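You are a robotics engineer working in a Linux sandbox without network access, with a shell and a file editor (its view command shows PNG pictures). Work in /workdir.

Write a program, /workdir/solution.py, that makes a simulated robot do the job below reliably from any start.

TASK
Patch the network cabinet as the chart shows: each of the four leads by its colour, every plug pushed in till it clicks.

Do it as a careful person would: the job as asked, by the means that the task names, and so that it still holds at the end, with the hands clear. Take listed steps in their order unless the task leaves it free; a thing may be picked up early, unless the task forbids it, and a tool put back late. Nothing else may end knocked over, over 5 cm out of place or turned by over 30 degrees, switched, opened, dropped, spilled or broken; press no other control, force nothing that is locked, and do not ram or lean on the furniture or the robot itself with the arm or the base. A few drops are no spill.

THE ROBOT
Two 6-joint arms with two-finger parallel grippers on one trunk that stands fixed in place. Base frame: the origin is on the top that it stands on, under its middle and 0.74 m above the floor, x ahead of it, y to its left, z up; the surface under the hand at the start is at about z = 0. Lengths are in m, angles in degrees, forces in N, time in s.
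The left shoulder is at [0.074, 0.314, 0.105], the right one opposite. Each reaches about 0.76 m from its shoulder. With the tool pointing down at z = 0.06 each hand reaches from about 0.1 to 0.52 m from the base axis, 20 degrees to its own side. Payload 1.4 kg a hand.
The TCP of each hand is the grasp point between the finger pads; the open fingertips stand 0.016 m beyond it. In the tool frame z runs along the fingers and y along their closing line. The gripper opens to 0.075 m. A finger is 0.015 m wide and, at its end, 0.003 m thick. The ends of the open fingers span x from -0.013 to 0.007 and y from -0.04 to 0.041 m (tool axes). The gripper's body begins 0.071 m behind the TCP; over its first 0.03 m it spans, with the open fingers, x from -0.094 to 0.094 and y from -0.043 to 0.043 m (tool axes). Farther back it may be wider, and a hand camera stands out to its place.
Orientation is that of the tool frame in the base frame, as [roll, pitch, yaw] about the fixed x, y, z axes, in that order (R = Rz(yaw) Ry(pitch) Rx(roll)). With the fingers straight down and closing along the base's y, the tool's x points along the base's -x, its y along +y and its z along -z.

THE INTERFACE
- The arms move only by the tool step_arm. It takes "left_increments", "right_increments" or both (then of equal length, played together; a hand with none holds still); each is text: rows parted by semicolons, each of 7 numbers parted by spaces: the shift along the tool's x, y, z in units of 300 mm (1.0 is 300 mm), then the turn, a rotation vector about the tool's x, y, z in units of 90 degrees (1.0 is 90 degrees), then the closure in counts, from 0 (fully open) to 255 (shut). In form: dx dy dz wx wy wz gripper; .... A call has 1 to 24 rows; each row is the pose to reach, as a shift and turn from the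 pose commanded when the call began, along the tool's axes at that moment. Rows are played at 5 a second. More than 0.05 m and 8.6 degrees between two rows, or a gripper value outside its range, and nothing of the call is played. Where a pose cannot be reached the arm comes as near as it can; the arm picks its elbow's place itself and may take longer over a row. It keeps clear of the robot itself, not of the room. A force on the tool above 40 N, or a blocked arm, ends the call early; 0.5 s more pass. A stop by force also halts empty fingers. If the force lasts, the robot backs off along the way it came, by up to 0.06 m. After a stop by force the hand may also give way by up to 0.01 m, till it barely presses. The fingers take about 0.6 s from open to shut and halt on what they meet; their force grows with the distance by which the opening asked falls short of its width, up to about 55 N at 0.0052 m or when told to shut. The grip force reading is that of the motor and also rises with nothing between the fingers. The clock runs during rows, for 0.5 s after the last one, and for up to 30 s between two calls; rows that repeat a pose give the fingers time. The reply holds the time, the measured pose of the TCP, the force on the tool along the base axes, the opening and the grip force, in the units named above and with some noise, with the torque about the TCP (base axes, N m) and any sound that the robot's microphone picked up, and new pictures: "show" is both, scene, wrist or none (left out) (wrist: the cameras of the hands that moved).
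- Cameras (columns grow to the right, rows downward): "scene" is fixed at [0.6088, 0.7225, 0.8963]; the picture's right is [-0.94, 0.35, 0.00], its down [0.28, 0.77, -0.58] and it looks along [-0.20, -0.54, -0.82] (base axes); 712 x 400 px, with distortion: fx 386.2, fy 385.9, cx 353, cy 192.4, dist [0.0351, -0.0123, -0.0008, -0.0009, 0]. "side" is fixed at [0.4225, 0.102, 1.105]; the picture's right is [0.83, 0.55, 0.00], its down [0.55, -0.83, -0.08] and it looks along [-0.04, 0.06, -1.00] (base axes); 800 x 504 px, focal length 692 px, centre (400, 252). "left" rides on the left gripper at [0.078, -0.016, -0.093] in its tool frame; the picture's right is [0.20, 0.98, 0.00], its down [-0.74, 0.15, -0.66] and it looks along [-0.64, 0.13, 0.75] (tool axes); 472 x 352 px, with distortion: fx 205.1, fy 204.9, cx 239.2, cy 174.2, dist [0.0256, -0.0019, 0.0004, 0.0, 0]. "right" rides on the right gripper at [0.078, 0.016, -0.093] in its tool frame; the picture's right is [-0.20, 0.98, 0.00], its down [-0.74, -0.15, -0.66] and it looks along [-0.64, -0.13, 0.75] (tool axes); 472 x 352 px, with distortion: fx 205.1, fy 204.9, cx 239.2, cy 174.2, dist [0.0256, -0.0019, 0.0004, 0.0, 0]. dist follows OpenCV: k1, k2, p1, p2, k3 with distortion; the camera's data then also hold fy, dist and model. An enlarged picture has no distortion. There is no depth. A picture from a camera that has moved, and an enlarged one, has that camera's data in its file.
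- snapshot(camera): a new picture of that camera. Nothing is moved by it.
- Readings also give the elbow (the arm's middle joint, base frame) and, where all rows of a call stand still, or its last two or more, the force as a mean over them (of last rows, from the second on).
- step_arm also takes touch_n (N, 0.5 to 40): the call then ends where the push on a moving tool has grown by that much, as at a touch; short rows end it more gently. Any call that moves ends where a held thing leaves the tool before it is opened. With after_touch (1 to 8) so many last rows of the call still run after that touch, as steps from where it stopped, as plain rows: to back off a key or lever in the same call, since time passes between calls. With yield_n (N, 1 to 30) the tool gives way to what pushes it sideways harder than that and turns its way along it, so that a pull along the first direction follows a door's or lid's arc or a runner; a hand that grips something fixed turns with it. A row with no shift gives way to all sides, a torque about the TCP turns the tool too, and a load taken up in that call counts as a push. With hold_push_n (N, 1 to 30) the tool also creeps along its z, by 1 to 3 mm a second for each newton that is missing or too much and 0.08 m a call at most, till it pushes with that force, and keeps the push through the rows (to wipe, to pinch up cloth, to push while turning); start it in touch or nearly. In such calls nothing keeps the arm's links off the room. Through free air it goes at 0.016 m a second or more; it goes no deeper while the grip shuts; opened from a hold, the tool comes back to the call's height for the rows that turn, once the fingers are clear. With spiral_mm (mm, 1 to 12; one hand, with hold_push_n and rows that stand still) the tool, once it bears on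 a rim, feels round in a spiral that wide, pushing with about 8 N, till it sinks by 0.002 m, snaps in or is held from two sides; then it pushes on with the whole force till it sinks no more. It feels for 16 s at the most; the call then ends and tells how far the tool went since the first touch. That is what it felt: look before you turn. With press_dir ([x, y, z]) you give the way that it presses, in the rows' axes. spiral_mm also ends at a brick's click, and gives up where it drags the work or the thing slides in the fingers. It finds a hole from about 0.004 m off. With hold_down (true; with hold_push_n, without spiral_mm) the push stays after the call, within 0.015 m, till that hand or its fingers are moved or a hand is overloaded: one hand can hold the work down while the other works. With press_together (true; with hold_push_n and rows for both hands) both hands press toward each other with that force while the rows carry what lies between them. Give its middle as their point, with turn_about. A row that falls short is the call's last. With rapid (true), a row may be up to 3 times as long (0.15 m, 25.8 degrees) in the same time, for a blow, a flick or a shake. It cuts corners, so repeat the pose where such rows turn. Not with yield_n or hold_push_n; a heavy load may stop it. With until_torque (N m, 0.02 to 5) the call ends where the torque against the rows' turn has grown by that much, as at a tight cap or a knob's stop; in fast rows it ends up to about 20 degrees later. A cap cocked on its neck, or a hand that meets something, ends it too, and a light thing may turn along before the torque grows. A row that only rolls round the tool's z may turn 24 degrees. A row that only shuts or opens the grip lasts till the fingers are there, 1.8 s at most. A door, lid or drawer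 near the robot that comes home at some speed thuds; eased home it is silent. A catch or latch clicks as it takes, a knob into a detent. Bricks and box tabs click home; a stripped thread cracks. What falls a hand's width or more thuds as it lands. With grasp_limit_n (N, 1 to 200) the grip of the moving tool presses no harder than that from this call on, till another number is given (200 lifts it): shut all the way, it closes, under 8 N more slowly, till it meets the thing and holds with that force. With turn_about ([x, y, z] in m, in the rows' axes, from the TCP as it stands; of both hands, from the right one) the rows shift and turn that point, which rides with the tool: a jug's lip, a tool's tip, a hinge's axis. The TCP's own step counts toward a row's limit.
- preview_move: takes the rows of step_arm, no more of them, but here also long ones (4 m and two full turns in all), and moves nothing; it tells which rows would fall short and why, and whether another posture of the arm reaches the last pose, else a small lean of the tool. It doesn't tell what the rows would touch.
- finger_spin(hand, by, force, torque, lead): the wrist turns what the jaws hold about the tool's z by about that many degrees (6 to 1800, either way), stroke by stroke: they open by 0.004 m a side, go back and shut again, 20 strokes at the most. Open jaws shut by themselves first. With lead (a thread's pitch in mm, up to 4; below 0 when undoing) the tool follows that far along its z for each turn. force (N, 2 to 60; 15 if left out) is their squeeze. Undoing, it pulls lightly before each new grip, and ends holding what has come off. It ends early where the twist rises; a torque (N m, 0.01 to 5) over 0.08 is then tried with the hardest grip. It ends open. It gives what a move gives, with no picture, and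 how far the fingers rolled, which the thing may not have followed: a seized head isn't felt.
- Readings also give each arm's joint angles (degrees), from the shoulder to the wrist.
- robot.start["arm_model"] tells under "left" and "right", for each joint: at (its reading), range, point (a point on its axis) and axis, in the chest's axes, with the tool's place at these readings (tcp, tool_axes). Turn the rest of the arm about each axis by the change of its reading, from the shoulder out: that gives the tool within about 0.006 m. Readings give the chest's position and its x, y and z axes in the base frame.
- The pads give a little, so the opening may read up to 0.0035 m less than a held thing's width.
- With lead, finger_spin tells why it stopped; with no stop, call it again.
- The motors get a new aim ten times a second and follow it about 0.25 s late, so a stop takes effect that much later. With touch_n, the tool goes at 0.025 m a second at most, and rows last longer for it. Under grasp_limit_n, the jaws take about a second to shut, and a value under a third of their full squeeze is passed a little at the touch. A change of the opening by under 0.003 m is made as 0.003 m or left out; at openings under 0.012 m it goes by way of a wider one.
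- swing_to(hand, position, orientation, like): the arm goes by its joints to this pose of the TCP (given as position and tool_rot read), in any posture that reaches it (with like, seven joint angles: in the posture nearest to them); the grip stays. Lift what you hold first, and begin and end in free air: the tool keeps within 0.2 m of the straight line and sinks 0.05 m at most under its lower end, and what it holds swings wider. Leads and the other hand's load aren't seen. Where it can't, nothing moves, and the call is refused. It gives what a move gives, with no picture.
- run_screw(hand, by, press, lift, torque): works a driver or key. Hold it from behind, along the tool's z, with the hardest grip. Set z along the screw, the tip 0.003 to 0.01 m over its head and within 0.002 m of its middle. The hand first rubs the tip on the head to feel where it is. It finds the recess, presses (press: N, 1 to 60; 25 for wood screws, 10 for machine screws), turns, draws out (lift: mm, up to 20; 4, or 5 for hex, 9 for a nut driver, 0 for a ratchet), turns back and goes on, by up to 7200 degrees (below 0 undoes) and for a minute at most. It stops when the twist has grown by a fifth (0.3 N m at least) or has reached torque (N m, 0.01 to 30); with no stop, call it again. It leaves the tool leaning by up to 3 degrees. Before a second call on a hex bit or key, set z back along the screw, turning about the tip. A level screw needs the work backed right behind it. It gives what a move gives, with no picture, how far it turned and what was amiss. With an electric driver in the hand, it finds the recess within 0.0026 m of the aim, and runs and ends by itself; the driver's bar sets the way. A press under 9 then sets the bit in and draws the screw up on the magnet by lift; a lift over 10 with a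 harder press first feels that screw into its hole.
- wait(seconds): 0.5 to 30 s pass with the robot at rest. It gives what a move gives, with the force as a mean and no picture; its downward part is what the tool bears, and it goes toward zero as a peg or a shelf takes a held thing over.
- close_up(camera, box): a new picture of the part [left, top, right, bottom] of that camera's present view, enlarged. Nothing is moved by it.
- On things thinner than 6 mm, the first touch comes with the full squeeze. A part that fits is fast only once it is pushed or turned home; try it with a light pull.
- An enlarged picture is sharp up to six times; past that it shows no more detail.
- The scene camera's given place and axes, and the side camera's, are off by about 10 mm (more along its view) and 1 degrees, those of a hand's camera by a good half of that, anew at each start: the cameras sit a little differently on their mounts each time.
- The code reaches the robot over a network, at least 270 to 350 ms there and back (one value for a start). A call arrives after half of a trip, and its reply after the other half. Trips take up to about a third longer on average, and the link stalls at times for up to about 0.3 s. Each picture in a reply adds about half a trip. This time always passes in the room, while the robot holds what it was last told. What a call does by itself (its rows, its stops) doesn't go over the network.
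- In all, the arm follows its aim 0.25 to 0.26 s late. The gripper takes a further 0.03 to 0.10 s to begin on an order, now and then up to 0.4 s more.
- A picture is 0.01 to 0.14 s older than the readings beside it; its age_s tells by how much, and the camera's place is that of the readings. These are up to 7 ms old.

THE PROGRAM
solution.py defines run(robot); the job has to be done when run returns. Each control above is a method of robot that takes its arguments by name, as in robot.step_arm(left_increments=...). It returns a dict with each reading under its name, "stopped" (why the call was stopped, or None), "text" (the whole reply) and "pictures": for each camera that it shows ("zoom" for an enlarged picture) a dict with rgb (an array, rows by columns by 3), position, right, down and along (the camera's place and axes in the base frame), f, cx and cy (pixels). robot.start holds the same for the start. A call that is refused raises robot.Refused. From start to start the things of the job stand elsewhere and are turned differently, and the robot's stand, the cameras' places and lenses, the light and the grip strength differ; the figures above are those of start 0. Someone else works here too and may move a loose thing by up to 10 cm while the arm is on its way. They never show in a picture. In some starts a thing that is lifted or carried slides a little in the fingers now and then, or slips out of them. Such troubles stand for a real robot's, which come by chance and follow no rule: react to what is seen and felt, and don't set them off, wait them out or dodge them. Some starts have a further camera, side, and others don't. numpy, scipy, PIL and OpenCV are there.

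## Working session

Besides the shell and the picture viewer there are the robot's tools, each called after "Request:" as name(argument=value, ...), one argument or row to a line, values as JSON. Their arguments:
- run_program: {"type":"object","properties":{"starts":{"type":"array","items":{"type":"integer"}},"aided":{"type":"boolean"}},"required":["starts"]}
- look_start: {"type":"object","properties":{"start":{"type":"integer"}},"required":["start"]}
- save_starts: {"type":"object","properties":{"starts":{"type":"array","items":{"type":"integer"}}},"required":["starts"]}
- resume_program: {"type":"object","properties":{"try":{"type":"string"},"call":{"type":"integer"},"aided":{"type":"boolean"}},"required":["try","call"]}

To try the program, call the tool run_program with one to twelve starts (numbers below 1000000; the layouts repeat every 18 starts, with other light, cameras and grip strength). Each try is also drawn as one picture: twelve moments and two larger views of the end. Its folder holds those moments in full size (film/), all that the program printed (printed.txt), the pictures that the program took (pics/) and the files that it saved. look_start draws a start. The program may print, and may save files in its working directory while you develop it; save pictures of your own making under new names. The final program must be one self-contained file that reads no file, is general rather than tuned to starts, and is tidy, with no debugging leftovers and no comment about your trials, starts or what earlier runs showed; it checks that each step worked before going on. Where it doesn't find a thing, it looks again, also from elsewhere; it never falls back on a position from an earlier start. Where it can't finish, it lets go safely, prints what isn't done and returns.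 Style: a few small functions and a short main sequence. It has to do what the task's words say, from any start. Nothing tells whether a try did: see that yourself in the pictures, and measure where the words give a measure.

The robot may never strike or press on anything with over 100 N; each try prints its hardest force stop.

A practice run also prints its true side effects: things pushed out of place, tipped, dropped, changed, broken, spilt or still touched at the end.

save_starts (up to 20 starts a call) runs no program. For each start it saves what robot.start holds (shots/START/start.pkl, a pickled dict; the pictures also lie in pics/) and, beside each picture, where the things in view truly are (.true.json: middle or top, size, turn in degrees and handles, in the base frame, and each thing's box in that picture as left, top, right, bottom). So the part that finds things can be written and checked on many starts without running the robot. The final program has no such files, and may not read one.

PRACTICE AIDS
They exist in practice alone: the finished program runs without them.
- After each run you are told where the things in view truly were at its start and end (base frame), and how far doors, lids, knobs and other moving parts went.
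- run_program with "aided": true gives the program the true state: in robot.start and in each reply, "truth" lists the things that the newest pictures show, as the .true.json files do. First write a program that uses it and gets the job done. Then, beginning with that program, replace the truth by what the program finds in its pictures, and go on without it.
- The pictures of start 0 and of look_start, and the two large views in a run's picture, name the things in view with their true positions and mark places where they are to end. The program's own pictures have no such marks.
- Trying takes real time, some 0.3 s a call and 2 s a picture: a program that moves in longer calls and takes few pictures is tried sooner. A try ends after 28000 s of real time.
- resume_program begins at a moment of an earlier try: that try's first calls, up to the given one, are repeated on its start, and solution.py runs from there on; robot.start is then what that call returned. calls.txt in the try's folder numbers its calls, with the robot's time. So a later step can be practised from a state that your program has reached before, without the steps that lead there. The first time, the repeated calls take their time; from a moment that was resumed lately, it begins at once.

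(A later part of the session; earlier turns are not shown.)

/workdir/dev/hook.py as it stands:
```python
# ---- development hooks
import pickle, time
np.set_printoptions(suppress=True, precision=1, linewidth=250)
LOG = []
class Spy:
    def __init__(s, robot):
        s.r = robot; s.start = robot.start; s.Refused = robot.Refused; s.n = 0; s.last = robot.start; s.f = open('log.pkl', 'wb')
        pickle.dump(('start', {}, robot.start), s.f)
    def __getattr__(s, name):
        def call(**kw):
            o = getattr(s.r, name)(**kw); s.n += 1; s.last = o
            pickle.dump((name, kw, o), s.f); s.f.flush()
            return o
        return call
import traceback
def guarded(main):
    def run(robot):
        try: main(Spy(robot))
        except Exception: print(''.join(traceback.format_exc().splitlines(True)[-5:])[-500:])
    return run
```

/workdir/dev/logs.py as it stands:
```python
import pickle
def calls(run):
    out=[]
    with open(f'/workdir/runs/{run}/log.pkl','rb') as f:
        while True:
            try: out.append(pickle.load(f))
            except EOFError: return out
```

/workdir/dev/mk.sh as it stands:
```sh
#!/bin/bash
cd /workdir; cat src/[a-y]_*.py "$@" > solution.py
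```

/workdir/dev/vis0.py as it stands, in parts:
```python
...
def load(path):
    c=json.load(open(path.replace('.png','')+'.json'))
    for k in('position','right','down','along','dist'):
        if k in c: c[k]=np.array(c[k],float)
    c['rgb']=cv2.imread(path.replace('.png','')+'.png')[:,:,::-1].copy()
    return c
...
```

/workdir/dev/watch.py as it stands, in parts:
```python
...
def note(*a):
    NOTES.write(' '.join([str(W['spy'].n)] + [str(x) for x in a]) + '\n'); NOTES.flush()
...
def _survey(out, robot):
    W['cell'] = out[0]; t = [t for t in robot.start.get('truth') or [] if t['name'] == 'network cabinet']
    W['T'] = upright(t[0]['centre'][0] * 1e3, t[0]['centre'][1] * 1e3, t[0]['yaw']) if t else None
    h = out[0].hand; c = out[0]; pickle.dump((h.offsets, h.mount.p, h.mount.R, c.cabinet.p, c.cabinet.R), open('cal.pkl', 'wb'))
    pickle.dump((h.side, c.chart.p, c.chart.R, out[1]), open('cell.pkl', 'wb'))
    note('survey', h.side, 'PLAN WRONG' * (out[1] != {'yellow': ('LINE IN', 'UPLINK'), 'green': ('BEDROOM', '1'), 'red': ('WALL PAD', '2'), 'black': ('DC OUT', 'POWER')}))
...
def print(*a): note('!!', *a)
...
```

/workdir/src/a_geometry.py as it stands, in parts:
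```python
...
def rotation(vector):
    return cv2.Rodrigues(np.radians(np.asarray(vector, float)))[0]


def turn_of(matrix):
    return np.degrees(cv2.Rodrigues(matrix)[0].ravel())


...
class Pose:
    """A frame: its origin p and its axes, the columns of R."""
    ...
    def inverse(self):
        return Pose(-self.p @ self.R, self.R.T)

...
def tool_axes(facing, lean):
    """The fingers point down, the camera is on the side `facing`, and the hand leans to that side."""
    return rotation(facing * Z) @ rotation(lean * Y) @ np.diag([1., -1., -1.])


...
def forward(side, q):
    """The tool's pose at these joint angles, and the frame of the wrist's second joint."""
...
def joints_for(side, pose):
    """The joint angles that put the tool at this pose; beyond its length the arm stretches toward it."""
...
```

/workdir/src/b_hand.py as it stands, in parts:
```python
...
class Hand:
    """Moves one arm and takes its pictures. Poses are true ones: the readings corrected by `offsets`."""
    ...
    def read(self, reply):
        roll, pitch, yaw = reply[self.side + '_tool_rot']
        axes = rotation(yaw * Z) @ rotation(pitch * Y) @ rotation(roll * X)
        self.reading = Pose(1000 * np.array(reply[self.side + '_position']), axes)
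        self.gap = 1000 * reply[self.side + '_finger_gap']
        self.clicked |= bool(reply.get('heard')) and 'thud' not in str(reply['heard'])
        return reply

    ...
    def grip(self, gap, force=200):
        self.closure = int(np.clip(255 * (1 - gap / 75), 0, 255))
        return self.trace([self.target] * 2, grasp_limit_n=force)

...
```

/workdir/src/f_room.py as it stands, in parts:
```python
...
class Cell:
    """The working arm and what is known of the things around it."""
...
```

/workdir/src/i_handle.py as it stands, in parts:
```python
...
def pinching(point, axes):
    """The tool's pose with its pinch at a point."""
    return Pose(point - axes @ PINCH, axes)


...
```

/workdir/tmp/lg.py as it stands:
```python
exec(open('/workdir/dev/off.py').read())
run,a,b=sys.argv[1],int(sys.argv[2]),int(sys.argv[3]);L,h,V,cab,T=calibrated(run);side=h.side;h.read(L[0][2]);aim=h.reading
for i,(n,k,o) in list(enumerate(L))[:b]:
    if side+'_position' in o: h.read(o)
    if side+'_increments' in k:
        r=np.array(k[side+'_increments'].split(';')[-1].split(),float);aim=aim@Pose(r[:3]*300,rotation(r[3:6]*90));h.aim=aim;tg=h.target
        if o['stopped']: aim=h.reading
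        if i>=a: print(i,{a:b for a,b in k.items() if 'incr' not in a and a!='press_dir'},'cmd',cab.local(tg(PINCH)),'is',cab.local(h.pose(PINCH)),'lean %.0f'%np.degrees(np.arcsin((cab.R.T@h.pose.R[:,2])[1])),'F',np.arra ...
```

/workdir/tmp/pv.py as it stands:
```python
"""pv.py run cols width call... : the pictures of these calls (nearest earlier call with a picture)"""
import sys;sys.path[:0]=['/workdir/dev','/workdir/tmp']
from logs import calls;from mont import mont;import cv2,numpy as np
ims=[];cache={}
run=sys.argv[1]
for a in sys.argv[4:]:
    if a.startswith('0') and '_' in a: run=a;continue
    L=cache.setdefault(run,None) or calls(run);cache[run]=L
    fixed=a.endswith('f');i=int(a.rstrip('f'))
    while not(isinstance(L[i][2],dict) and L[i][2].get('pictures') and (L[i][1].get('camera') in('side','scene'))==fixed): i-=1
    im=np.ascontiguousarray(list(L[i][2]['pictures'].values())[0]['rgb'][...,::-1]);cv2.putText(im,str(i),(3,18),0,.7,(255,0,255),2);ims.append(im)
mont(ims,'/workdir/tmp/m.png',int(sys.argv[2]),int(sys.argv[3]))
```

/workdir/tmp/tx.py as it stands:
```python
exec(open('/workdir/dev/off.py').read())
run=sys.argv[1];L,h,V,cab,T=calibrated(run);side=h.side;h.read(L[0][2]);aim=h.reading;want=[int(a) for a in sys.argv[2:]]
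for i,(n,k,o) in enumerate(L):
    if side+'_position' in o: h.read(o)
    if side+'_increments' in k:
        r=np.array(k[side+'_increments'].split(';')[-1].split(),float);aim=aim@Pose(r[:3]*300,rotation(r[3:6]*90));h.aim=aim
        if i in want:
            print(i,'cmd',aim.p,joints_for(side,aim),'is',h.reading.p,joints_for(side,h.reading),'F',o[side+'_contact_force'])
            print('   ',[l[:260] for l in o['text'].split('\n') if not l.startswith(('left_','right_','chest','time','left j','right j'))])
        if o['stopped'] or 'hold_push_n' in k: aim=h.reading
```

View /workdir/tmp/m.png

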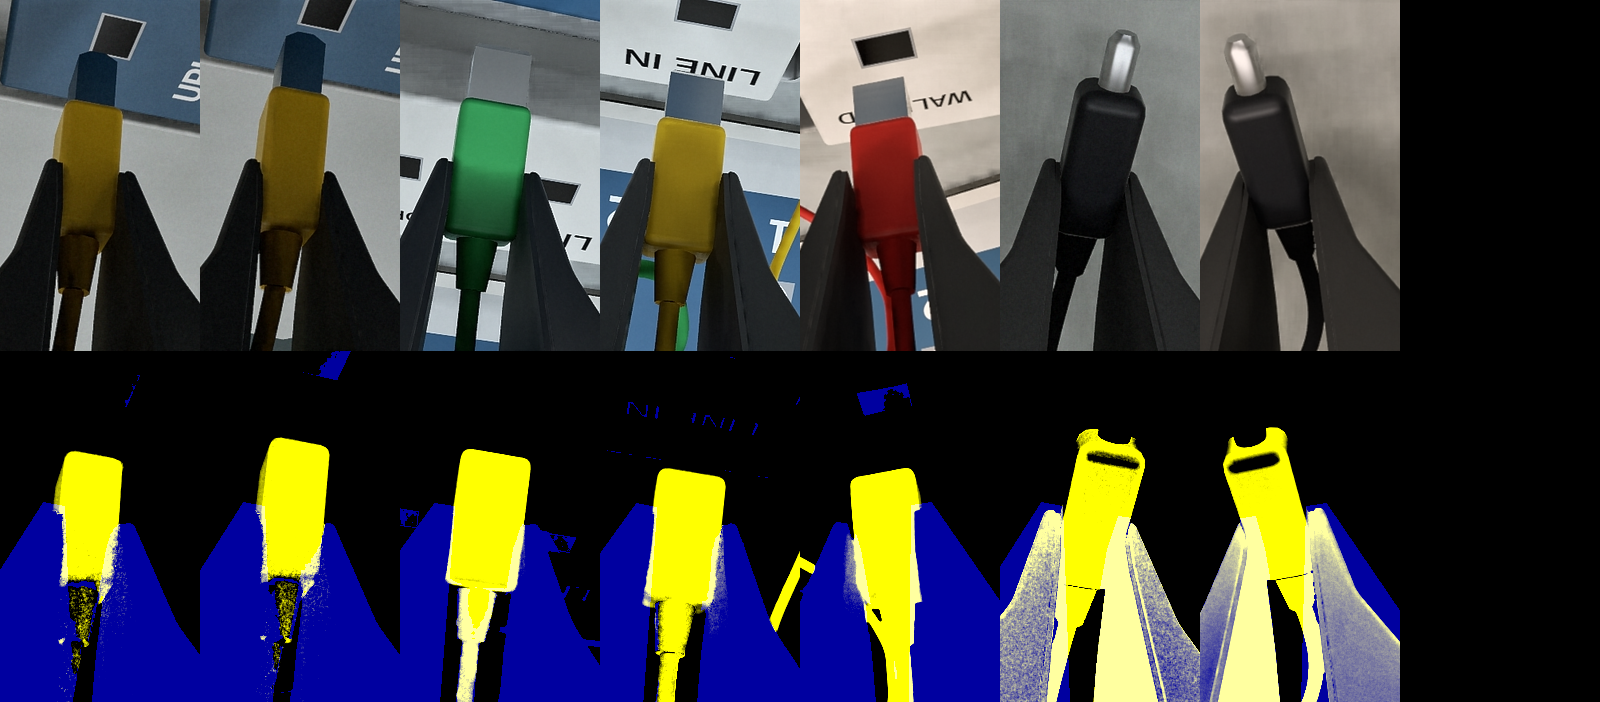

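```bash
cd /workdir; python3 tmp/lg.py 020_start5 171 179; python3 tmp/lg.py 020_start5 213 218;  python3 tmp/lg.py 020_start2 145 150; python3 tmp/lg.py 020_start13 172 183 | cut -c1-140; python3 tmp/pv.py 020_start5 4 400 170 96 105 110 138 299 407 182f
```

```text
171 {} cmd [205.7  63.6  18.1] is [206.9  62.6  21.5] lean 9 F [2.8 7.5 4.4] 32.3  
172 {} cmd [204.3  64.7  14.5] is [208.   62.5  20.3] lean 9 F [-1.7 -5.2  2.1] 32.5  
173 {} cmd [201.9  66.   12.2] is [206.6  62.8  19.7] lean 9 F [1.7 4.3 8.4] 32.3  
174 {} cmd [200.9  67.   10.3] is [207.   62.6  19.5] lean 9 F [1.5 3.1 8.8] 32.3  
175 {'touch_n': 8} cmd [200.8  67.5  -9. ] is [207.9  61.4  21. ] lean 9 F [-2.3 -6.7 -0.6] 32.5  ce on the tool changed by as muc
176 {} cmd [207.9  61.4  21. ] is [207.6  61.6  20.9] lean 9 F [-2.3 -6.6 -0.8] 32.5  
177 {'grasp_limit_n': 4} cmd [207.9  61.4  21. ] is [207.1  63.8  20.6] lean 9 F [-2.6 -6.4 -1.4] 0.0  
178 {} cmd [207.9  61.4  41. ] is [207.4  64.   40.6] lean 9 F [-3.2 -7.9 -1.8] 0.0  
213 {'touch_n': 8} cmd [219.4  69.7  -3. ] is [220.7  69.   11.6] lean 11 F [-2.9 -6.5 -0.2] 32.0  ce on the tool changed by as muc
214 {} cmd [220.7  69.   11.6] is [220.7  69.   11.6] lean 11 F [-2.9 -6.6  0.5] 32.0  
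215 {'grasp_limit_n': 4} cmd [220.7  69.   11.6] is [220.5  71.3  11.5] lean 12 F [-3.1 -5.8  0.3] 15.0  
216 {} cmd [220.7  69.   31.6] is [220.8  70.7  30.3] lean 12 F [-4.  -8.4 -1.7] 15.0  
217 {} cmd [210. -90.  28.] is [208.3 -86.4  27.1] lean 8 F [ 0.9 -0.5  1.5] 14.7  
145 {} cmd [164.7 -67.7  28.6] is [163.6 -67.5  28.2] lean -4 F [ 1.2  4.6 12.1] 32.5  
146 {'touch_n': 8} cmd [164.7 -67.7   9.6] is [162.5 -68.6  28.9] lean -4 F [-0.4 -1.5  1.8] 32.5  e on the tool changed by as much
147 {} cmd [162.5 -68.6  28.9] is [162.2 -68.5  28.9] lean -4 F [-1.1 -4.2  0.2] 32.5  
148 {'grasp_limit_n': 4} cmd [162.5 -68.6  28.9] is [162.  -68.4  28.9] lean -4 F [-0.5 -0.9  1.5] 0.0  
149 {} cmd [162.5 -68.6  48.9] is [162.  -68.   45.5] lean -4 F [ 0.4 -1.1 -0.6] 0.0  
172 {} cmd [-111.8   30.8   87.8] is [-111.7   32.    87.5] lean 37 F [-2.   4.1  0.5] 13.5  
173 {} cmd [-111.6   30.4   89.9] is [-111.5   32.2   88.3] lean 37 F [-0.1  1.6 -1.1] 13.5  
175 {} cmd [-112.1   30.1   80.9] is [-110.7   30.6   82.6] lean 37 F [-0.9  2.5  1.6] 13.5  
176 {} cmd [-113.3   31.3   77.7] is [-112.2   31.6   80.3] lean 38 F [0.8 0.2 0.4] 13.5  
177 {} cmd [-113.1   31.6   76.8] is [-111.8   31.    77.8] lean 38 F [0.2 1.5 1.2] 13.5  
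178 {} cmd [-113.3   32.5   78.4] is [-111.4   31.4   78. ] lean 37 F [-0.6  0.5 -1.2] 13.5  
179 {'touch_n': 5} cmd [-113.3   32.5   69.4] is [-112.4   31.8   71.8] lean 38 F [0.4 1.  2.6] 13.5  
180 {'hold_push_n': 28, 'spiral_mm': 5} cmd [-113.3   32.5   69.4] is [-113.7   35.5   60.9] lean 40 F [ 2.  -3.5 14.2] 13.5  
181 {} cmd [-113.    33.6   97.4] is [-115.3   24.8   75.2] lean 36 F [ 0.3  0.7 -0.7] 13.5  
```

View /workdir/tmp/m.png

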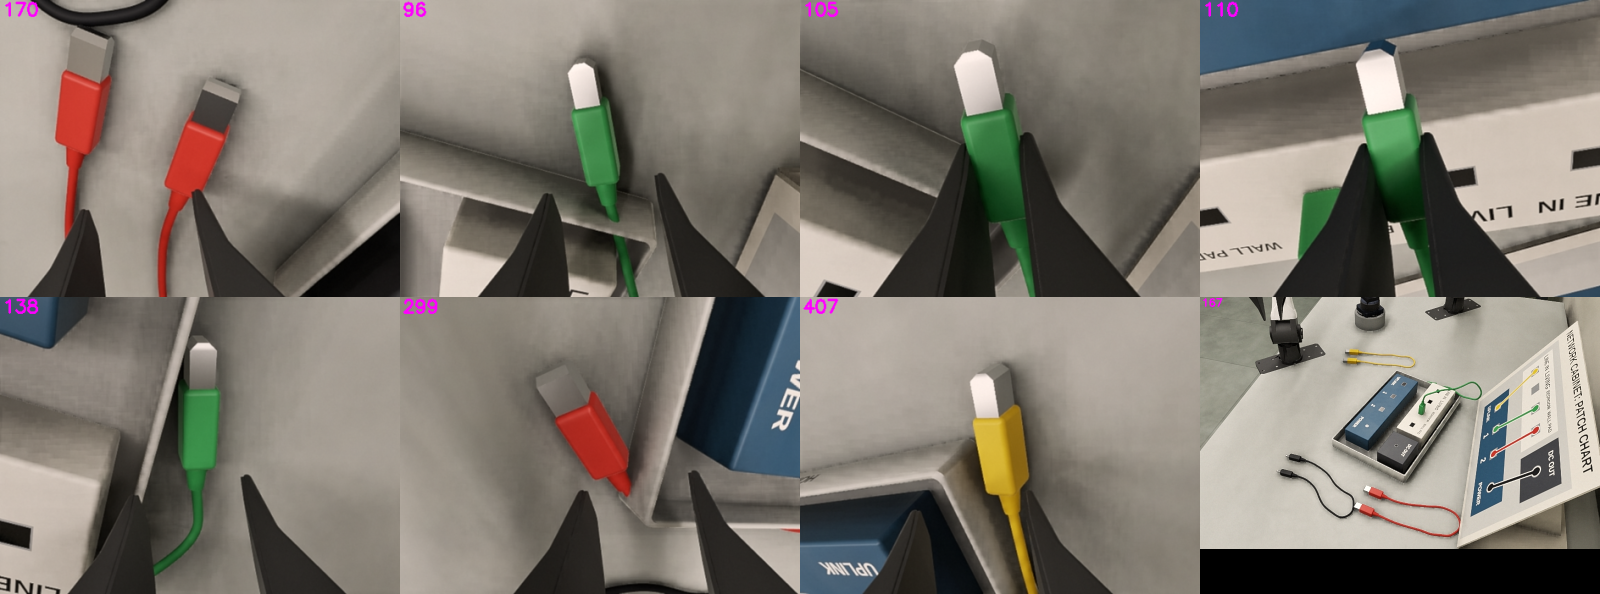

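```bash
cd /workdir; python3 tmp/lg.py 020_start5 106 116 | cut -c1-140; python3 tmp/tx.py 020_start13 180 62;  python3 tmp/tx.py 020_start2 284 | cut -c1-400; python3 tmp/lg.py 020_start2 411 417; python3 - <<'E'
import sys;sys.path[:0]=['/workdir/dev']
from logs import calls
L=calls('020_start13')
print([round(L[i][2]['time'],1) for i in (61,62,71,72,179,180)],[L[i][2].get('left_mean force') for i in (62,72,180)])
E
```

```text
106 {} cmd [-55.9  16.6  76.5] is [-54.7  15.8  78.1] lean 34 F [-0.4 -0.8  1.6] 11.5  
107 {} cmd [-57.   17.5  74.9] is [-55.7  16.4  75.9] lean 35 F [-0.5 -1.1  1.9] 11.5  
108 {} cmd [-57.1  -8.1  60.2] is [-56.4   5.8  61.7] lean 17 F [1.4 0.5 0.2] 11.5  
109 {} cmd [-57.1  -6.7  78.8] is [-56.9  -5.5  79.1] lean 14 F [ 0.6 -3.9 -1.6] 11.5  
111 {} cmd [-56.1  13.7  78.2] is [-55.9  12.9  76.3] lean 32 F [0.4 4.  0.2] 11.5  
112 {} cmd [-56.4  14.5  80.1] is [-54.9  13.6  77.9] lean 32 F [0.  3.  1.2] 11.5  
113 {} cmd [-57.5 -11.3  66.5] is [-55.6 -10.3  67. ] lean 14 F [-0.2 -4.3 -2.3] 11.5  
114 {} cmd [-57.5 -10.2  81.3] is [-56.5  -8.9  81.1] lean 14 F [ 0.2 -3.4 -1.7] 11.5  
62 cmd [341.8  97.1  85.1] [-34.7   6.8 106.7  45.1  94.6   8.8] is [340.5  93.1  88.7] [-36.4   7.4 105.   46.7  92.1   7.8] F [2.0, 1.9, 8.4]
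    ['the left tool went since the first touch: [-0.0004, -0.0026, 0.0004]']
180 cmd [408.2 168.2  81.1] [-14.9   1.2 118.9  24.9 109.   23.5] is [410.5 166.6  72.5] [-14.3   1.3 121.9  20.1 110.8  22.9] F [-3.9, 1.1, 14.2]
    ['the left tool went since the first touch: [0.0022, -0.0015, -0.0047]', 'stops so far: 1, the hardest at 49 N']
284 cmd [389.5 209.4  92.5] [ -38.5   21.9  100.7   76.    24.6 -110.8] is [384.2 212.3  95.5] [ -39.1   23.6   99.4   82.5   23.7 -118.2] F [-0.8, -0.6, 21.3]
    ['left hand out of reach, approached as far as the arm can: row 10 (row 10: joint 6 at its end (1 is at the shoulder); short by 0.0 m and 0.0 degrees)', 'the left tool went since the first touch: [-0.0044, 0.0001, 0.0046]', 'stops so far: 3, the hardest at 50 N']
411 {} cmd [ 300. -150.   46.] is [ 281.4 -130.9  112.1] lean 9 F [-3.4 -0.6 -1.6] 11.8  
412 {'touch_n': 8} cmd [ 300. -150.   26.] is [ 281.4 -131.2   92.1] lean 9 F [-0.2 -0.   0.6] 11.8  
413 {'grasp_limit_n': 200} cmd [ 300. -150.   26.] is [ 281.  -130.7   92. ] lean 9 F [-2.7 -1.5 -0.9] 31.7 thud 
414 {} cmd [ 310.2 -156.3   58.9] is [ 283.5 -131.    99.9] lean 9 F [-2.9 -0.6 -0.8] 31.7  
415 {'grasp_limit_n': 200} cmd [ 310.2 -156.3   58.9] is [ 283.5 -131.    99.9] lean 9 F [-2.3 -1.5  0.2] 31.7  
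416 {} cmd [ 320.4 -162.5   91.8] is [ 283.5 -131.    99.9] lean 9 F [-2.6 -1.  -1.7] 31.7  
[108.1, 125.5, 136.5, 151.8, 334.1, 352.1] [[-1.81, 1.81, 9.61], [-0.94, 0.36, 9.39], [-2.81, 0.48, 10.1]]
```

```bash
cd /workdir; python3 - <<'E'
import sys,re;sys.path[:0]=['/workdir/dev']
from logs import calls
for run in ('020_start2','020_start5','020_start13'):
    L=calls(run);side='right' if run.endswith('t5') else 'left';out=[]
    for l in open(f'runs/{run}/notes.txt'):
        m=re.match(r'(\d+)\s+held \[.*?\] (\d+) (R?)',l)
        if ' grasp' in l: out.append('|')
        if m:
            i=int(m[1])
            while side+'_grip_force' not in L[i][2]: i-=1
            o=L[i][2]
            if o[side+'_grip_force']<35: out.append('%s%s:%.1f/%.0f'%(m[2],m[3],o[side+'_finger_gap']*1e3,o[side+'_grip_force']))
    print(re.sub(r'(\| )+','| ',' '.join(out)))
L=calls('020_start5');print([l for l in L[108][2]['text'].split('\n') if not l.startswith(('left_','right_','chest'))])
E
python3 tmp/pv.py 020_start5 3 500 115 120 126
```

```text
| 88:14.1/6 32:14.3/7 | 89:14.3/6 35:14.3/6 | 80:14.3/6 47:14.3/7 27:14.3/7 | 88R:11.8/7 29R:11.8/7 | 88R:11.3/8 33R:11.8/7 | 85R:11.8/6 34R:11.8/6 | 73:11.8/6
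| 89:14.3/7 34:14.3/7 | 78R:11.5/17 75R:11.5/17 75R:11.5/17 75R:11.5/17 74R:11.5/17 | 89:14.5/3 26:14.5/3 | 91:14.3/6 48:14.3/6 21:14.3/6 | |
| 91:14.3/6 51:14.3/7 20:14.3/7 | 79:14.3/4 27:14.3/4 | 90:14.3/5 32:14.3/5 | 67:14.3/6
['time: 193.8', "right joints allow a turn about the tool's z of: [120.0, -120.0]"]
```

```bash
cd /workdir; cat > dev/restore.py <<'E'
def restore(robot, run, upto, plugged=None):
    """the cell as it was at a call of an earlier run"""
    import types
    with open(f'/workdir/runs/{run}/log.pkl', 'rb') as f: L = [pickle.load(f) for _ in range(upto + 1)]
    side, cp2, cR2, plan = pickle.load(open(f'/workdir/runs/{run}/cell.pkl', 'rb'))
    h = Hand(types.SimpleNamespace(start=L[0][2]), side); h.robot = robot
    for n, k, o in L[1:]:
        if side + '_position' in o: h.read(o)
        if side + '_increments' in k and n == 'step_arm':
            r = np.array(k[side + '_increments'].split(';')[-1].split(), float); h.closure = int(r[6])
            h.aim = h.reading if o['stopped'] or 'hold_push_n' in k or 'out of reach' in o['text'] else h.aim @ Pose(r[:3] * 300, rotation(r[3:6] * 90))
    h.offsets, mp, mR, cp, cR = pickle.load(open(f'/workdir/runs/{run}/cal.pkl', 'rb')); h.mount = Pose(mp, mR); h.calibration = h.offsets
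    cell = Cell(h, Pose(cp, cR)); cell.chart = Pose(cp2, cR2); cell.plugged = dict(plugged or {})
    robot.start = L[0][2]; _survey((cell, plan), robot)
    return cell, plan
E
cat > dev/x1.py <<'E'
def _run(robot):
    cell, plan = restore(robot, '020_start13', 42); h = cell.hand
    def g(*a):
        o = h.grip(*a); note(a, round(h.gap, 1), o['left_grip_force'])
    g(0, 50); g(0, 4); g(0, 4); g(14, 200); g(0, 4); g(0, 20); g(0, 3)
    def prev(poses):
        steps = [h.aim.inverse() @ forward('left', joints_for('left', p) - h.offsets)[0] for p in poses]
        t = time.time()
        try: o = robot.preview_move(left_increments=';'.join(' '.join('%.5f' % v for v in (*s.p / 300, *turn_of(s.R) / 90)) + ' 255' for s in steps))
        except robot.Refused as e: return note('refused', e)
        note('%.1fs' % (time.time() - t), {k: v for k, v in o.items() if k != 'pictures' and k != 'truth'})
    red = lambda x, y, f: pinching(np.array([x, y, 6.]), tool_axes(f, 0))
    prev([red(85, 91, 120)]); prev([red(47, 55, 120)]); prev([red(47, 55, 120) + 100 * Z, red(47, 55, 120), red(85, 91, 120)])
    prev([red(122, -117, 140)]); prev([red(-60, -60, 100)]); prev([red(300, 300, 180 + a) for a in (0, 60, 110, 140)])
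E
dev/mk.sh dev/hook.py dev/watch.py dev/restore.py dev/x1.py
```

```text
(no output)
```

Request:
resume_program(
  try="020_start13",
  call=42,
  aided=true,
)

```text
start 13: the program ran to its end; ended at 83 s after 13 calls; force stops 0; side effects: net green lead b is still touched; picture: runs/021_start13/film.png
truly, at the start (base frame, m): yellow lead middle [0.411, 0.289, 0.005]; yellow plug middle [0.32, 0.359, 0.006], turned -116.0 degrees; yellow plug middle [0.307, 0.312, 0.006], turned -121.0 degrees; green lead middle [0.404, 0.336, 0.003]; green plug middle [0.403, 0.444, 0.006], turned -164.0 degrees; green plug middle [0.36, 0.438, 0.006], turned -170.0 degrees; red lead middle [0.123, -0.012, 0.003]; red plug middle [0.085, 0.091, 0.006], turned -148.0 degrees; red plug middle [0.048, 0.068, 0.006], turned -148.0 degrees; black lead middle [0.194, -0.198, 0.003]; black plug middle [0.122, -0.117, 0.006], turned -127.0 degrees; black plug middle [0.096, -0.152, 0.006], turned -127.0 degrees; network cabinet middle [0.308, 0.108, 0.021], turned -135.0 degrees; patch chart middle [0.577, 0.011, 0.133], turned -136.0 degrees
truly, at the end (base frame, m): yellow lead middle [0.411, 0.29, 0.005]; yellow plug middle [0.32, 0.36, 0.007], turned -114.0 degrees; yellow plug middle [0.307, 0.312, 0.006], turned -121.0 degrees; green lead middle [0.404, 0.336, 0.006]; green plug middle [0.403, 0.444, 0.006], turned -164.0 degrees; green plug middle [0.36, 0.439, 0.026], turned -169.0 degrees; red lead middle [0.123, -0.012, 0.003]; red plug middle [0.085, 0.091, 0.006], turned -148.0 degrees; red plug middle [0.048, 0.068, 0.006], turned -148.0 degrees; black lead middle [0.194, -0.198, 0.003]; black plug middle [0.122, -0.117, 0.006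], turned -127.0 degrees; black plug middle [0.096, -0.152, 0.006], turned -127.0 degrees; network cabinet middle [0.308, 0.108, 0.021], turned -135.0 degrees
```

```bash
cd /workdir; cut -c1-700 $(ls -d runs/021*)/notes.txt
```

```text
0 survey left 
1 (0, 50) 13.7 54.9
2 (0, 4) 14.3 6.1
3 (0, 4) 14.3 6.2
4 (14, 200) 13.7 55.4
5 (0, 4) 14.3 6.5
6 (0, 20) 13.9 19.2
7 (0, 3) 14.3 5.6
8 0.5s {'stopped': None, 'text': "left hand would fall short: row 1 (row 1: the arm would meet the robot's body; short by 0.163 m and 8.0 degrees; another posture of the arm reaches the last pose)", 'left hand would fall short': "row 1 (row 1: the arm would meet the robot's body; short by 0.163 m and 8.0 degrees; another posture of the arm reaches the last pose)"}
9 0.5s {'stopped': None, 'text': "left hand would fall short: row 1 (row 1: the arm would meet the robot's body; short by 0.216 m and 9.0 degrees; no clear posture reaches the last pose from here)", 'left hand would fall short': "row 1 (row 1: the arm would meet the robot's body; short by 0.216 m and 9.0 degrees; no clear posture reaches the last pose from here)"}
10 0.7s {'stopped': None, 'text': "left hand would fall short: row 2 (row 2: the arm would meet the robot's body; short by 0.034 m and 0.0 degrees; another posture of the arm reaches the last pose)", 'left hand would fall short': "row 2 (row 2: the arm would meet the robot's body; short by 0.034 m and 0.0 degrees; another posture of the arm reaches the last pose)"}
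11 0.4s {'stopped': None, 'text': 'every row is in reach', 'every row is in reach': ''}
12 0.6s {'stopped': None, 'text': "left hand would fall short: row 1 (row 1: the arm would meet the robot's body; short by 0.351 m and 2.0 degrees; no clear posture reaches the last pose from here; it does with the tool turned by [-3.0, 15.0, 0.0] degrees about the base axes)", 'left hand would fall short': "row 1 (row 1: the arm would meet the robot's body; short by 0.351 m and 2.0 degrees; no clear posture reaches the last pose from here; it does with the tool turned by [-3.0, 15.0, 0.0] degrees about the base axes)"}
13 0.5s {'stopped': None, 'text': 'left hand would fall short: row 3, 4 (row 3: joint 6 at its end (1 is at the shoulder); short by 0.002 m and 121.0 degrees; no clear posture reaches the last pose from here; it does with the tool turned by [-19.0, -23.0, 0.0] degrees about the base axes)', 'left hand would fall short': 'row 3, 4 (row 3: joint 6 at its end (1 is at the shoulder); short by 0.002 m and 121.0 degrees; no clear posture reaches the last pose from here; it does with the tool turned by [-19.0, -23.0, 0.0] degrees about the base axes)'}
```

```bash
cd /workdir && wc -l src/*.py dev/*.py && cat src/a_geometry.py src/b_hand.py
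```

```text
  192 src/a_geometry.py
  103 src/b_hand.py
  130 src/c_cabinet.py
  115 src/d_calibrate.py
  117 src/e_plug.py
   79 src/f_room.py
   99 src/g_survey.py
   74 src/h_search.py
  190 src/i_handle.py
   38 src/y_main.py
   55 dev/aid.py
   27 dev/e1.py
   34 dev/e2.py
   41 dev/e3.py
   22 dev/e4.py
   24 dev/e5.py
   23 dev/e6.py
   15 dev/e7.py
   55 dev/ex.py
   20 dev/hook.py
   45 dev/kin.py
    7 dev/logs.py
   45 dev/off.py
   15 dev/restore.py
   14 dev/s1.py
   11 dev/s2.py
   12 dev/s3.py
   34 dev/s4.py
    8 dev/s5.py
    7 dev/truth.py
   19 dev/vis0.py
   57 dev/watch.py
   14 dev/x1.py
 1741 total
"""Patches the network cabinet as its chart shows.

The arm that faces the cabinet does the work and sees with its hand camera. It takes each plug
from the table with a light grip, turns it nose down between the fingers against the back of the
switch, lines it up over its socket and pushes it in until it clicks.

Lengths are in mm and angles in degrees. The cabinet's frame has u along the rows of sockets, v
from the switch toward the panel and z up from the table.
"""
from itertools import islice

import cv2
import numpy as np
from scipy.optimize import least_squares

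X, Y, Z = np.eye(3)


class Trouble(Exception):
    """A step has not worked."""


# ------------------------------------------------------------------ geometry

def rotation(vector):
    return cv2.Rodrigues(np.radians(np.asarray(vector, float)))[0]


def turn_of(matrix):
    return np.degrees(cv2.Rodrigues(matrix)[0].ravel())


def unit(vector):
    return vector / np.linalg.norm(vector)


def heading(vector):
    return np.degrees(np.arctan2(vector[1], vector[0]))


def wrap(angle):
    return (angle + 180) % 360 - 180


class Pose:
    """A frame: its origin p and its axes, the columns of R."""

    def __init__(self, p=(0, 0, 0), R=np.eye(3)):
        self.p, self.R = np.asarray(p, float), R

    def __call__(self, points):
        return np.asarray(points, float) @ self.R.T + self.p

    def __matmul__(self, other):
        return Pose(self(other.p), self.R @ other.R)

    def __add__(self, shift):
        return Pose(self.p + shift, self.R)

    def local(self, points):
        return (np.asarray(points, float) - self.p) @ self.R

    def inverse(self):
        return Pose(-self.p @ self.R, self.R.T)

    def toward(self, other, part):
        return Pose(self.p + part * (other.p - self.p), self.R @ rotation(part * turn_of(self.R.T @ other.R)))

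    def apart(self, other):
        return np.linalg.norm(other.p - self.p), np.linalg.norm(turn_of(self.R.T @ other.R))


def upright(x, y, yaw, z=0):
    return Pose((x, y, z), rotation(yaw * Z))


def tool_axes(facing, lean):
    """The fingers point down, the camera is on the side `facing`, and the hand leans to that side."""
    return rotation(facing * Z) @ rotation(lean * Y) @ np.diag([1., -1., -1.])


# ------------------------------------------------------------------ the arm's links

SHOULDER = {'left': np.array([60., 300., 105.]), 'right': np.array([60., -300., 105.])}
LOWEST = np.array([-145., -88., 2., -88., 2., -118.])
HIGHEST = np.array([145., 118., 175., 88., 178., 118.])
BENT = np.array([0, 0, 30, 0, 0, 0])  # the elbow stays this far from its limit, so that there is reach to spare
FLANGE = np.array([[0., 0., 1.], [0., 1., 0.], [-1., 0., 0.]])


def forward(side, q):
    """The tool's pose at these joint angles, and the frame of the wrist's second joint."""
    R = rotation(q[0] * Z)
    p = SHOULDER[side] + 20 * R[:, 0]
    for angle, link in ((q[1], (0, 0, 264)), (q[2] - 90, (245, 0, 60)), (q[3], (74, 0, 0))):
        R = R @ rotation(angle * Y)
        p = p + R @ link
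    wrist = Pose(p, R)
    R = R @ rotation((90 - q[4]) * Z) @ rotation(q[5] * X)
    return Pose(p + R @ (166.3, 0, -44), R @ FLANGE), wrist


def joints_for(side, pose):
    """The joint angles that put the tool at this pose; beyond its length the arm stretches toward it."""
    wrist = pose((-44, 0, -166.3)) - SHOULDER[side]
    swivel = heading(wrist)
    along = rotation(-swivel * Z) @ pose.R[:, 2]
    pitch = (np.arctan2(-along[2], along[0]) + np.pi / 2) % (2 * np.pi) - np.pi / 2
    yaw = np.degrees(np.arcsin(np.clip(along[1], -1, 1)))
    out = np.hypot(wrist[0], wrist[1]) - 20 - 74 * np.cos(pitch)
    up = wrist[2] + 74 * np.sin(pitch)
    upper, fore = 264, np.hypot(245, 60)
    cosine = np.clip((out ** 2 + up ** 2 - upper ** 2 - fore ** 2) / (2 * upper * fore), -1, 1)
    bend = np.arccos(cosine)
    shoulder = np.degrees(np.arctan2(out, up) - np.arctan2(fore * np.sin(bend), upper + fore * cosine))
    elbow, pitch = np.degrees(bend + np.arctan2(60, 245)), np.degrees(pitch)
    roll = (rotation(swivel * Z) @ rotation(pitch * Y) @ rotation(yaw * Z)).T @ pose.R @ FLANGE.T
    return np.array([swivel, shoulder, elbow, pitch - shoulder - elbow + 90, 90 - yaw, heading(roll[1:, 1])])


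# ------------------------------------------------------------------ pictures

def camera_pose(picture):
    axes = np.column_stack([picture['right'], picture['down'], picture['along']])
    left, _, right = np.linalg.svd(axes)
    return Pose(1000 * np.asarray(picture['position']), left @ right)


class View:
    """A hand camera's picture without distortion, with the joint readings and the camera's best-known pose."""

    def __init__(self, hand, picture):
        self.f = picture['f']
        self.centre = np.array([picture['cx'], picture['cy']]) - .5
        self.rgb = np.ascontiguousarray(picture['rgb'])
        if picture.get('dist') is not None:
            lens = np.array([[self.f, 0, self.centre[0]], [0, picture['fy'], self.centre[1]], [0, 0, 1]])
            plain = np.array([[self.f, 0, self.centre[0]], [0, self.f, self.centre[1]], [0, 0, 1]])
            maps = cv2.initUndistortRectifyMap(lens, np.asarray(picture['dist'], float), None, plain,
                                               self.rgb.shape[1::-1], cv2.CV_32FC1)
            self.rgb = cv2.remap(self.rgb, *maps, cv2.INTER_CUBIC, borderMode=cv2.BORDER_REPLICATE)
        self.size = np.array(self.rgb.shape[1::-1])
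        self.q = joints_for(hand.side, camera_pose(picture) @ hand.given_mount.inverse())
        self.hand, self.gap, self.play = hand, hand.gap, np.zeros(6)
        self.place()

    def place(self):
        self.tool = forward(self.hand.side, self.q + self.hand.offsets + self.play)[0]
        self.pose = self.tool @ self.hand.mount

    def project(self, points, pose=None):
        local = (pose or self.pose).local(points)
        return self.centre + self.f * local[..., :2] / np.maximum(local[..., 2:], 1)

    def shows(self, points, border=0):
        pixels = self.project(points)
        return np.all((pixels >= border) & (pixels < self.size - 1 - border), axis=-1)

    def ray(self, pixel):
        return self.pose.R @ unit(np.append(np.asarray(pixel) - self.centre, self.f))

    def sample(self, image, points):
        pixels = self.project(points).astype(np.float32)
        return cv2.remap(image, pixels[..., 0], pixels[..., 1], cv2.INTER_LINEAR)

    def covered(self, shapes):
        """The mask of convex shapes, each given by its corners."""
        mask = np.zeros(self.rgb.shape[:2], np.uint8)
        for corners in shapes:
            if self.pose.local(corners)[:, 2].max() > 10:
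                cv2.fillConvexPoly(mask, cv2.convexHull(np.clip(self.project(corners), -9e3, 9e3).astype(np.int32)), 1)
        return mask > 0

    def gripper(self, far_finger=True):
        near = np.sign(self.hand.mount.p[1])
        fingers = [(FINGER + (0, self.gap / 2, 0)) * (1, sign, 1) for sign in (near, -near)[:1 + far_finger]]
        return self.covered([self.tool(shape) for shape in (*fingers, block(-90, 8, -48, 48, -95, -63))])


def block(x0, x1, y0, y1, z0, z1):
    return np.array([(x, y, z) for x in (x0, x1) for y in (y0, y1) for z in (z0, z1)], float)


FINGER = np.vstack([block(-4, 4, -.5, 3.5, 16, 17), block(-95, 8, -1, 22, -65, -51)])


def grid(frame, half_x, half_y, step):
    """Points that cover a rectangle around a frame's origin, as rows (y) by columns (x)."""
    x, y = (step * np.arange(-round(half / step), round(half / step) + 1) for half in (half_x, half_y))
    return frame.p + x[None, :, None] * frame.R[:, 0] + y[:, None, None] * frame.R[:, 1]


# ------------------------------------------------------------------ a hand

PINCH = np.array([-2, 0, 11])  # where the fingers hold a plug that they took from a surface


class Hand:
    """Moves one arm and takes its pictures. Poses are true ones: the readings corrected by `offsets`."""

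    def __init__(self, robot, side):
        self.robot, self.side = robot, side
        self.offsets, self.closure, self.clicked = np.zeros(6), 0, False
        self.read(robot.start)
        self.aim = self.reading
        self.whole = robot.start['pictures'][side]
        self.mount = self.given_mount = self.reading.inverse() @ camera_pose(self.whole)
        self.views = [View(self, self.whole)]

    def read(self, reply):
        roll, pitch, yaw = reply[self.side + '_tool_rot']
        axes = rotation(yaw * Z) @ rotation(pitch * Y) @ rotation(roll * X)
        self.reading = Pose(1000 * np.array(reply[self.side + '_position']), axes)
        self.gap = 1000 * reply[self.side + '_finger_gap']
        self.clicked |= bool(reply.get('heard')) and 'thud' not in str(reply['heard'])
        return reply

    @property
    def q(self):
        return joints_for(self.side, self.reading) + self.offsets

    @property
    def pose(self):
        return forward(self.side, self.q)[0]

    @property
    def target(self):
        """Where the tool is told to be."""
        return forward(self.side, joints_for(self.side, self.aim) + self.offsets)[0]

    def margin(self, pose):
        """How far the joints are from their limits at this pose; below 0 it is out of reach."""
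        q = joints_for(self.side, pose) - self.offsets
        return min((q - LOWEST - BENT).min(), (HIGHEST - q).min())

    def follow(self, path, **options):
        """Plays a list of joint angles, one a row, and gives the last reply."""
        aims = [forward(self.side, np.clip(q - self.offsets, LOWEST + .5, HIGHEST - .5))[0] for q in path]
        for first in range(0, len(aims), 24):
            steps = [self.aim.inverse() @ aim for aim in aims[first:first + 24]]
            rows = [' '.join('%.5f' % value for value in (*step.p / 300, *turn_of(step.R) / 90)) + ' %d' % self.closure
                    for step in steps]
            reply = self.read(self.robot.step_arm(**{self.side + '_increments': ';'.join(rows)}, **options))
            self.aim = self.reading if reply['stopped'] else self.aim @ steps[-1]
            if reply['stopped']:
                break
        return reply

    def trace(self, poses, **options):
        return self.follow([joints_for(self.side, pose) for pose in poses], **options)

    def line(self, goal, step=25, **options):
        return self.trace(straight(self.target, goal, step), **options)

    def settle(self, goal, within=.8, tries=4):
        """Makes up for the soft joints until the tool is at the goal."""
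        for _ in range(tries):
            pose, target = self.pose, self.target
            if np.linalg.norm(goal(PINCH) - pose(PINCH)) < within and pose.apart(goal)[1] < 1.5:
                return
            if pose.apart(target)[0] > 14:
                raise Trouble('the hand is held up by something')
            self.line(Pose(target.p + goal.p - pose.p, goal.R @ pose.R.T @ target.R))

    def grip(self, gap, force=200):
        self.closure = int(np.clip(255 * (1 - gap / 75), 0, 255))
        return self.trace([self.target] * 2, grasp_limit_n=force)

    def look(self, at=None, zoom=1):
        """The camera's whole picture, or the part around a point enlarged."""
        if at is None:
            self.views.append(View(self, self.robot.snapshot(camera=self.side)['pictures'][self.side]))
            return self.views[-1]
        size = np.array(self.whole['rgb'].shape[1::-1])
        local = (self.pose @ self.mount).local(at)
        middle = np.array([self.whole['cx'], self.whole['cy']]) + self.whole['f'] * local[:2] / local[2]
        corner = np.clip(middle - size / zoom / 2, 0, size - size / zoom)
        box = [float(value) for value in (*corner, *corner + size / zoom)]
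        return View(self, self.robot.close_up(camera=self.side, box=box)['pictures']['zoom'])


def straight(start, goal, step, turn=7):
    """Poses along a straight line, at most `step` and `turn` apart."""
    length, angle = start.apart(goal)
    count = int(max(length / step, angle / turn)) + 1
    return [start.toward(goal, (i + 1) / count) for i in range(count)]


def by_joints(side, start, goal, step=35, turn=7.5):
    """Joint angles evenly from start to goal, so close that the tool's poses are at most `step` and `turn` apart."""
    poses = [forward(side, q)[0] for q in np.linspace(start, goal, 9)]
    length, angle = 8 * np.max([a.apart(b) for a, b in zip(poses, poses[1:])], axis=0)
    return list(np.linspace(start, goal, int(max(length / step, angle / turn)) + 2)[1:])
```

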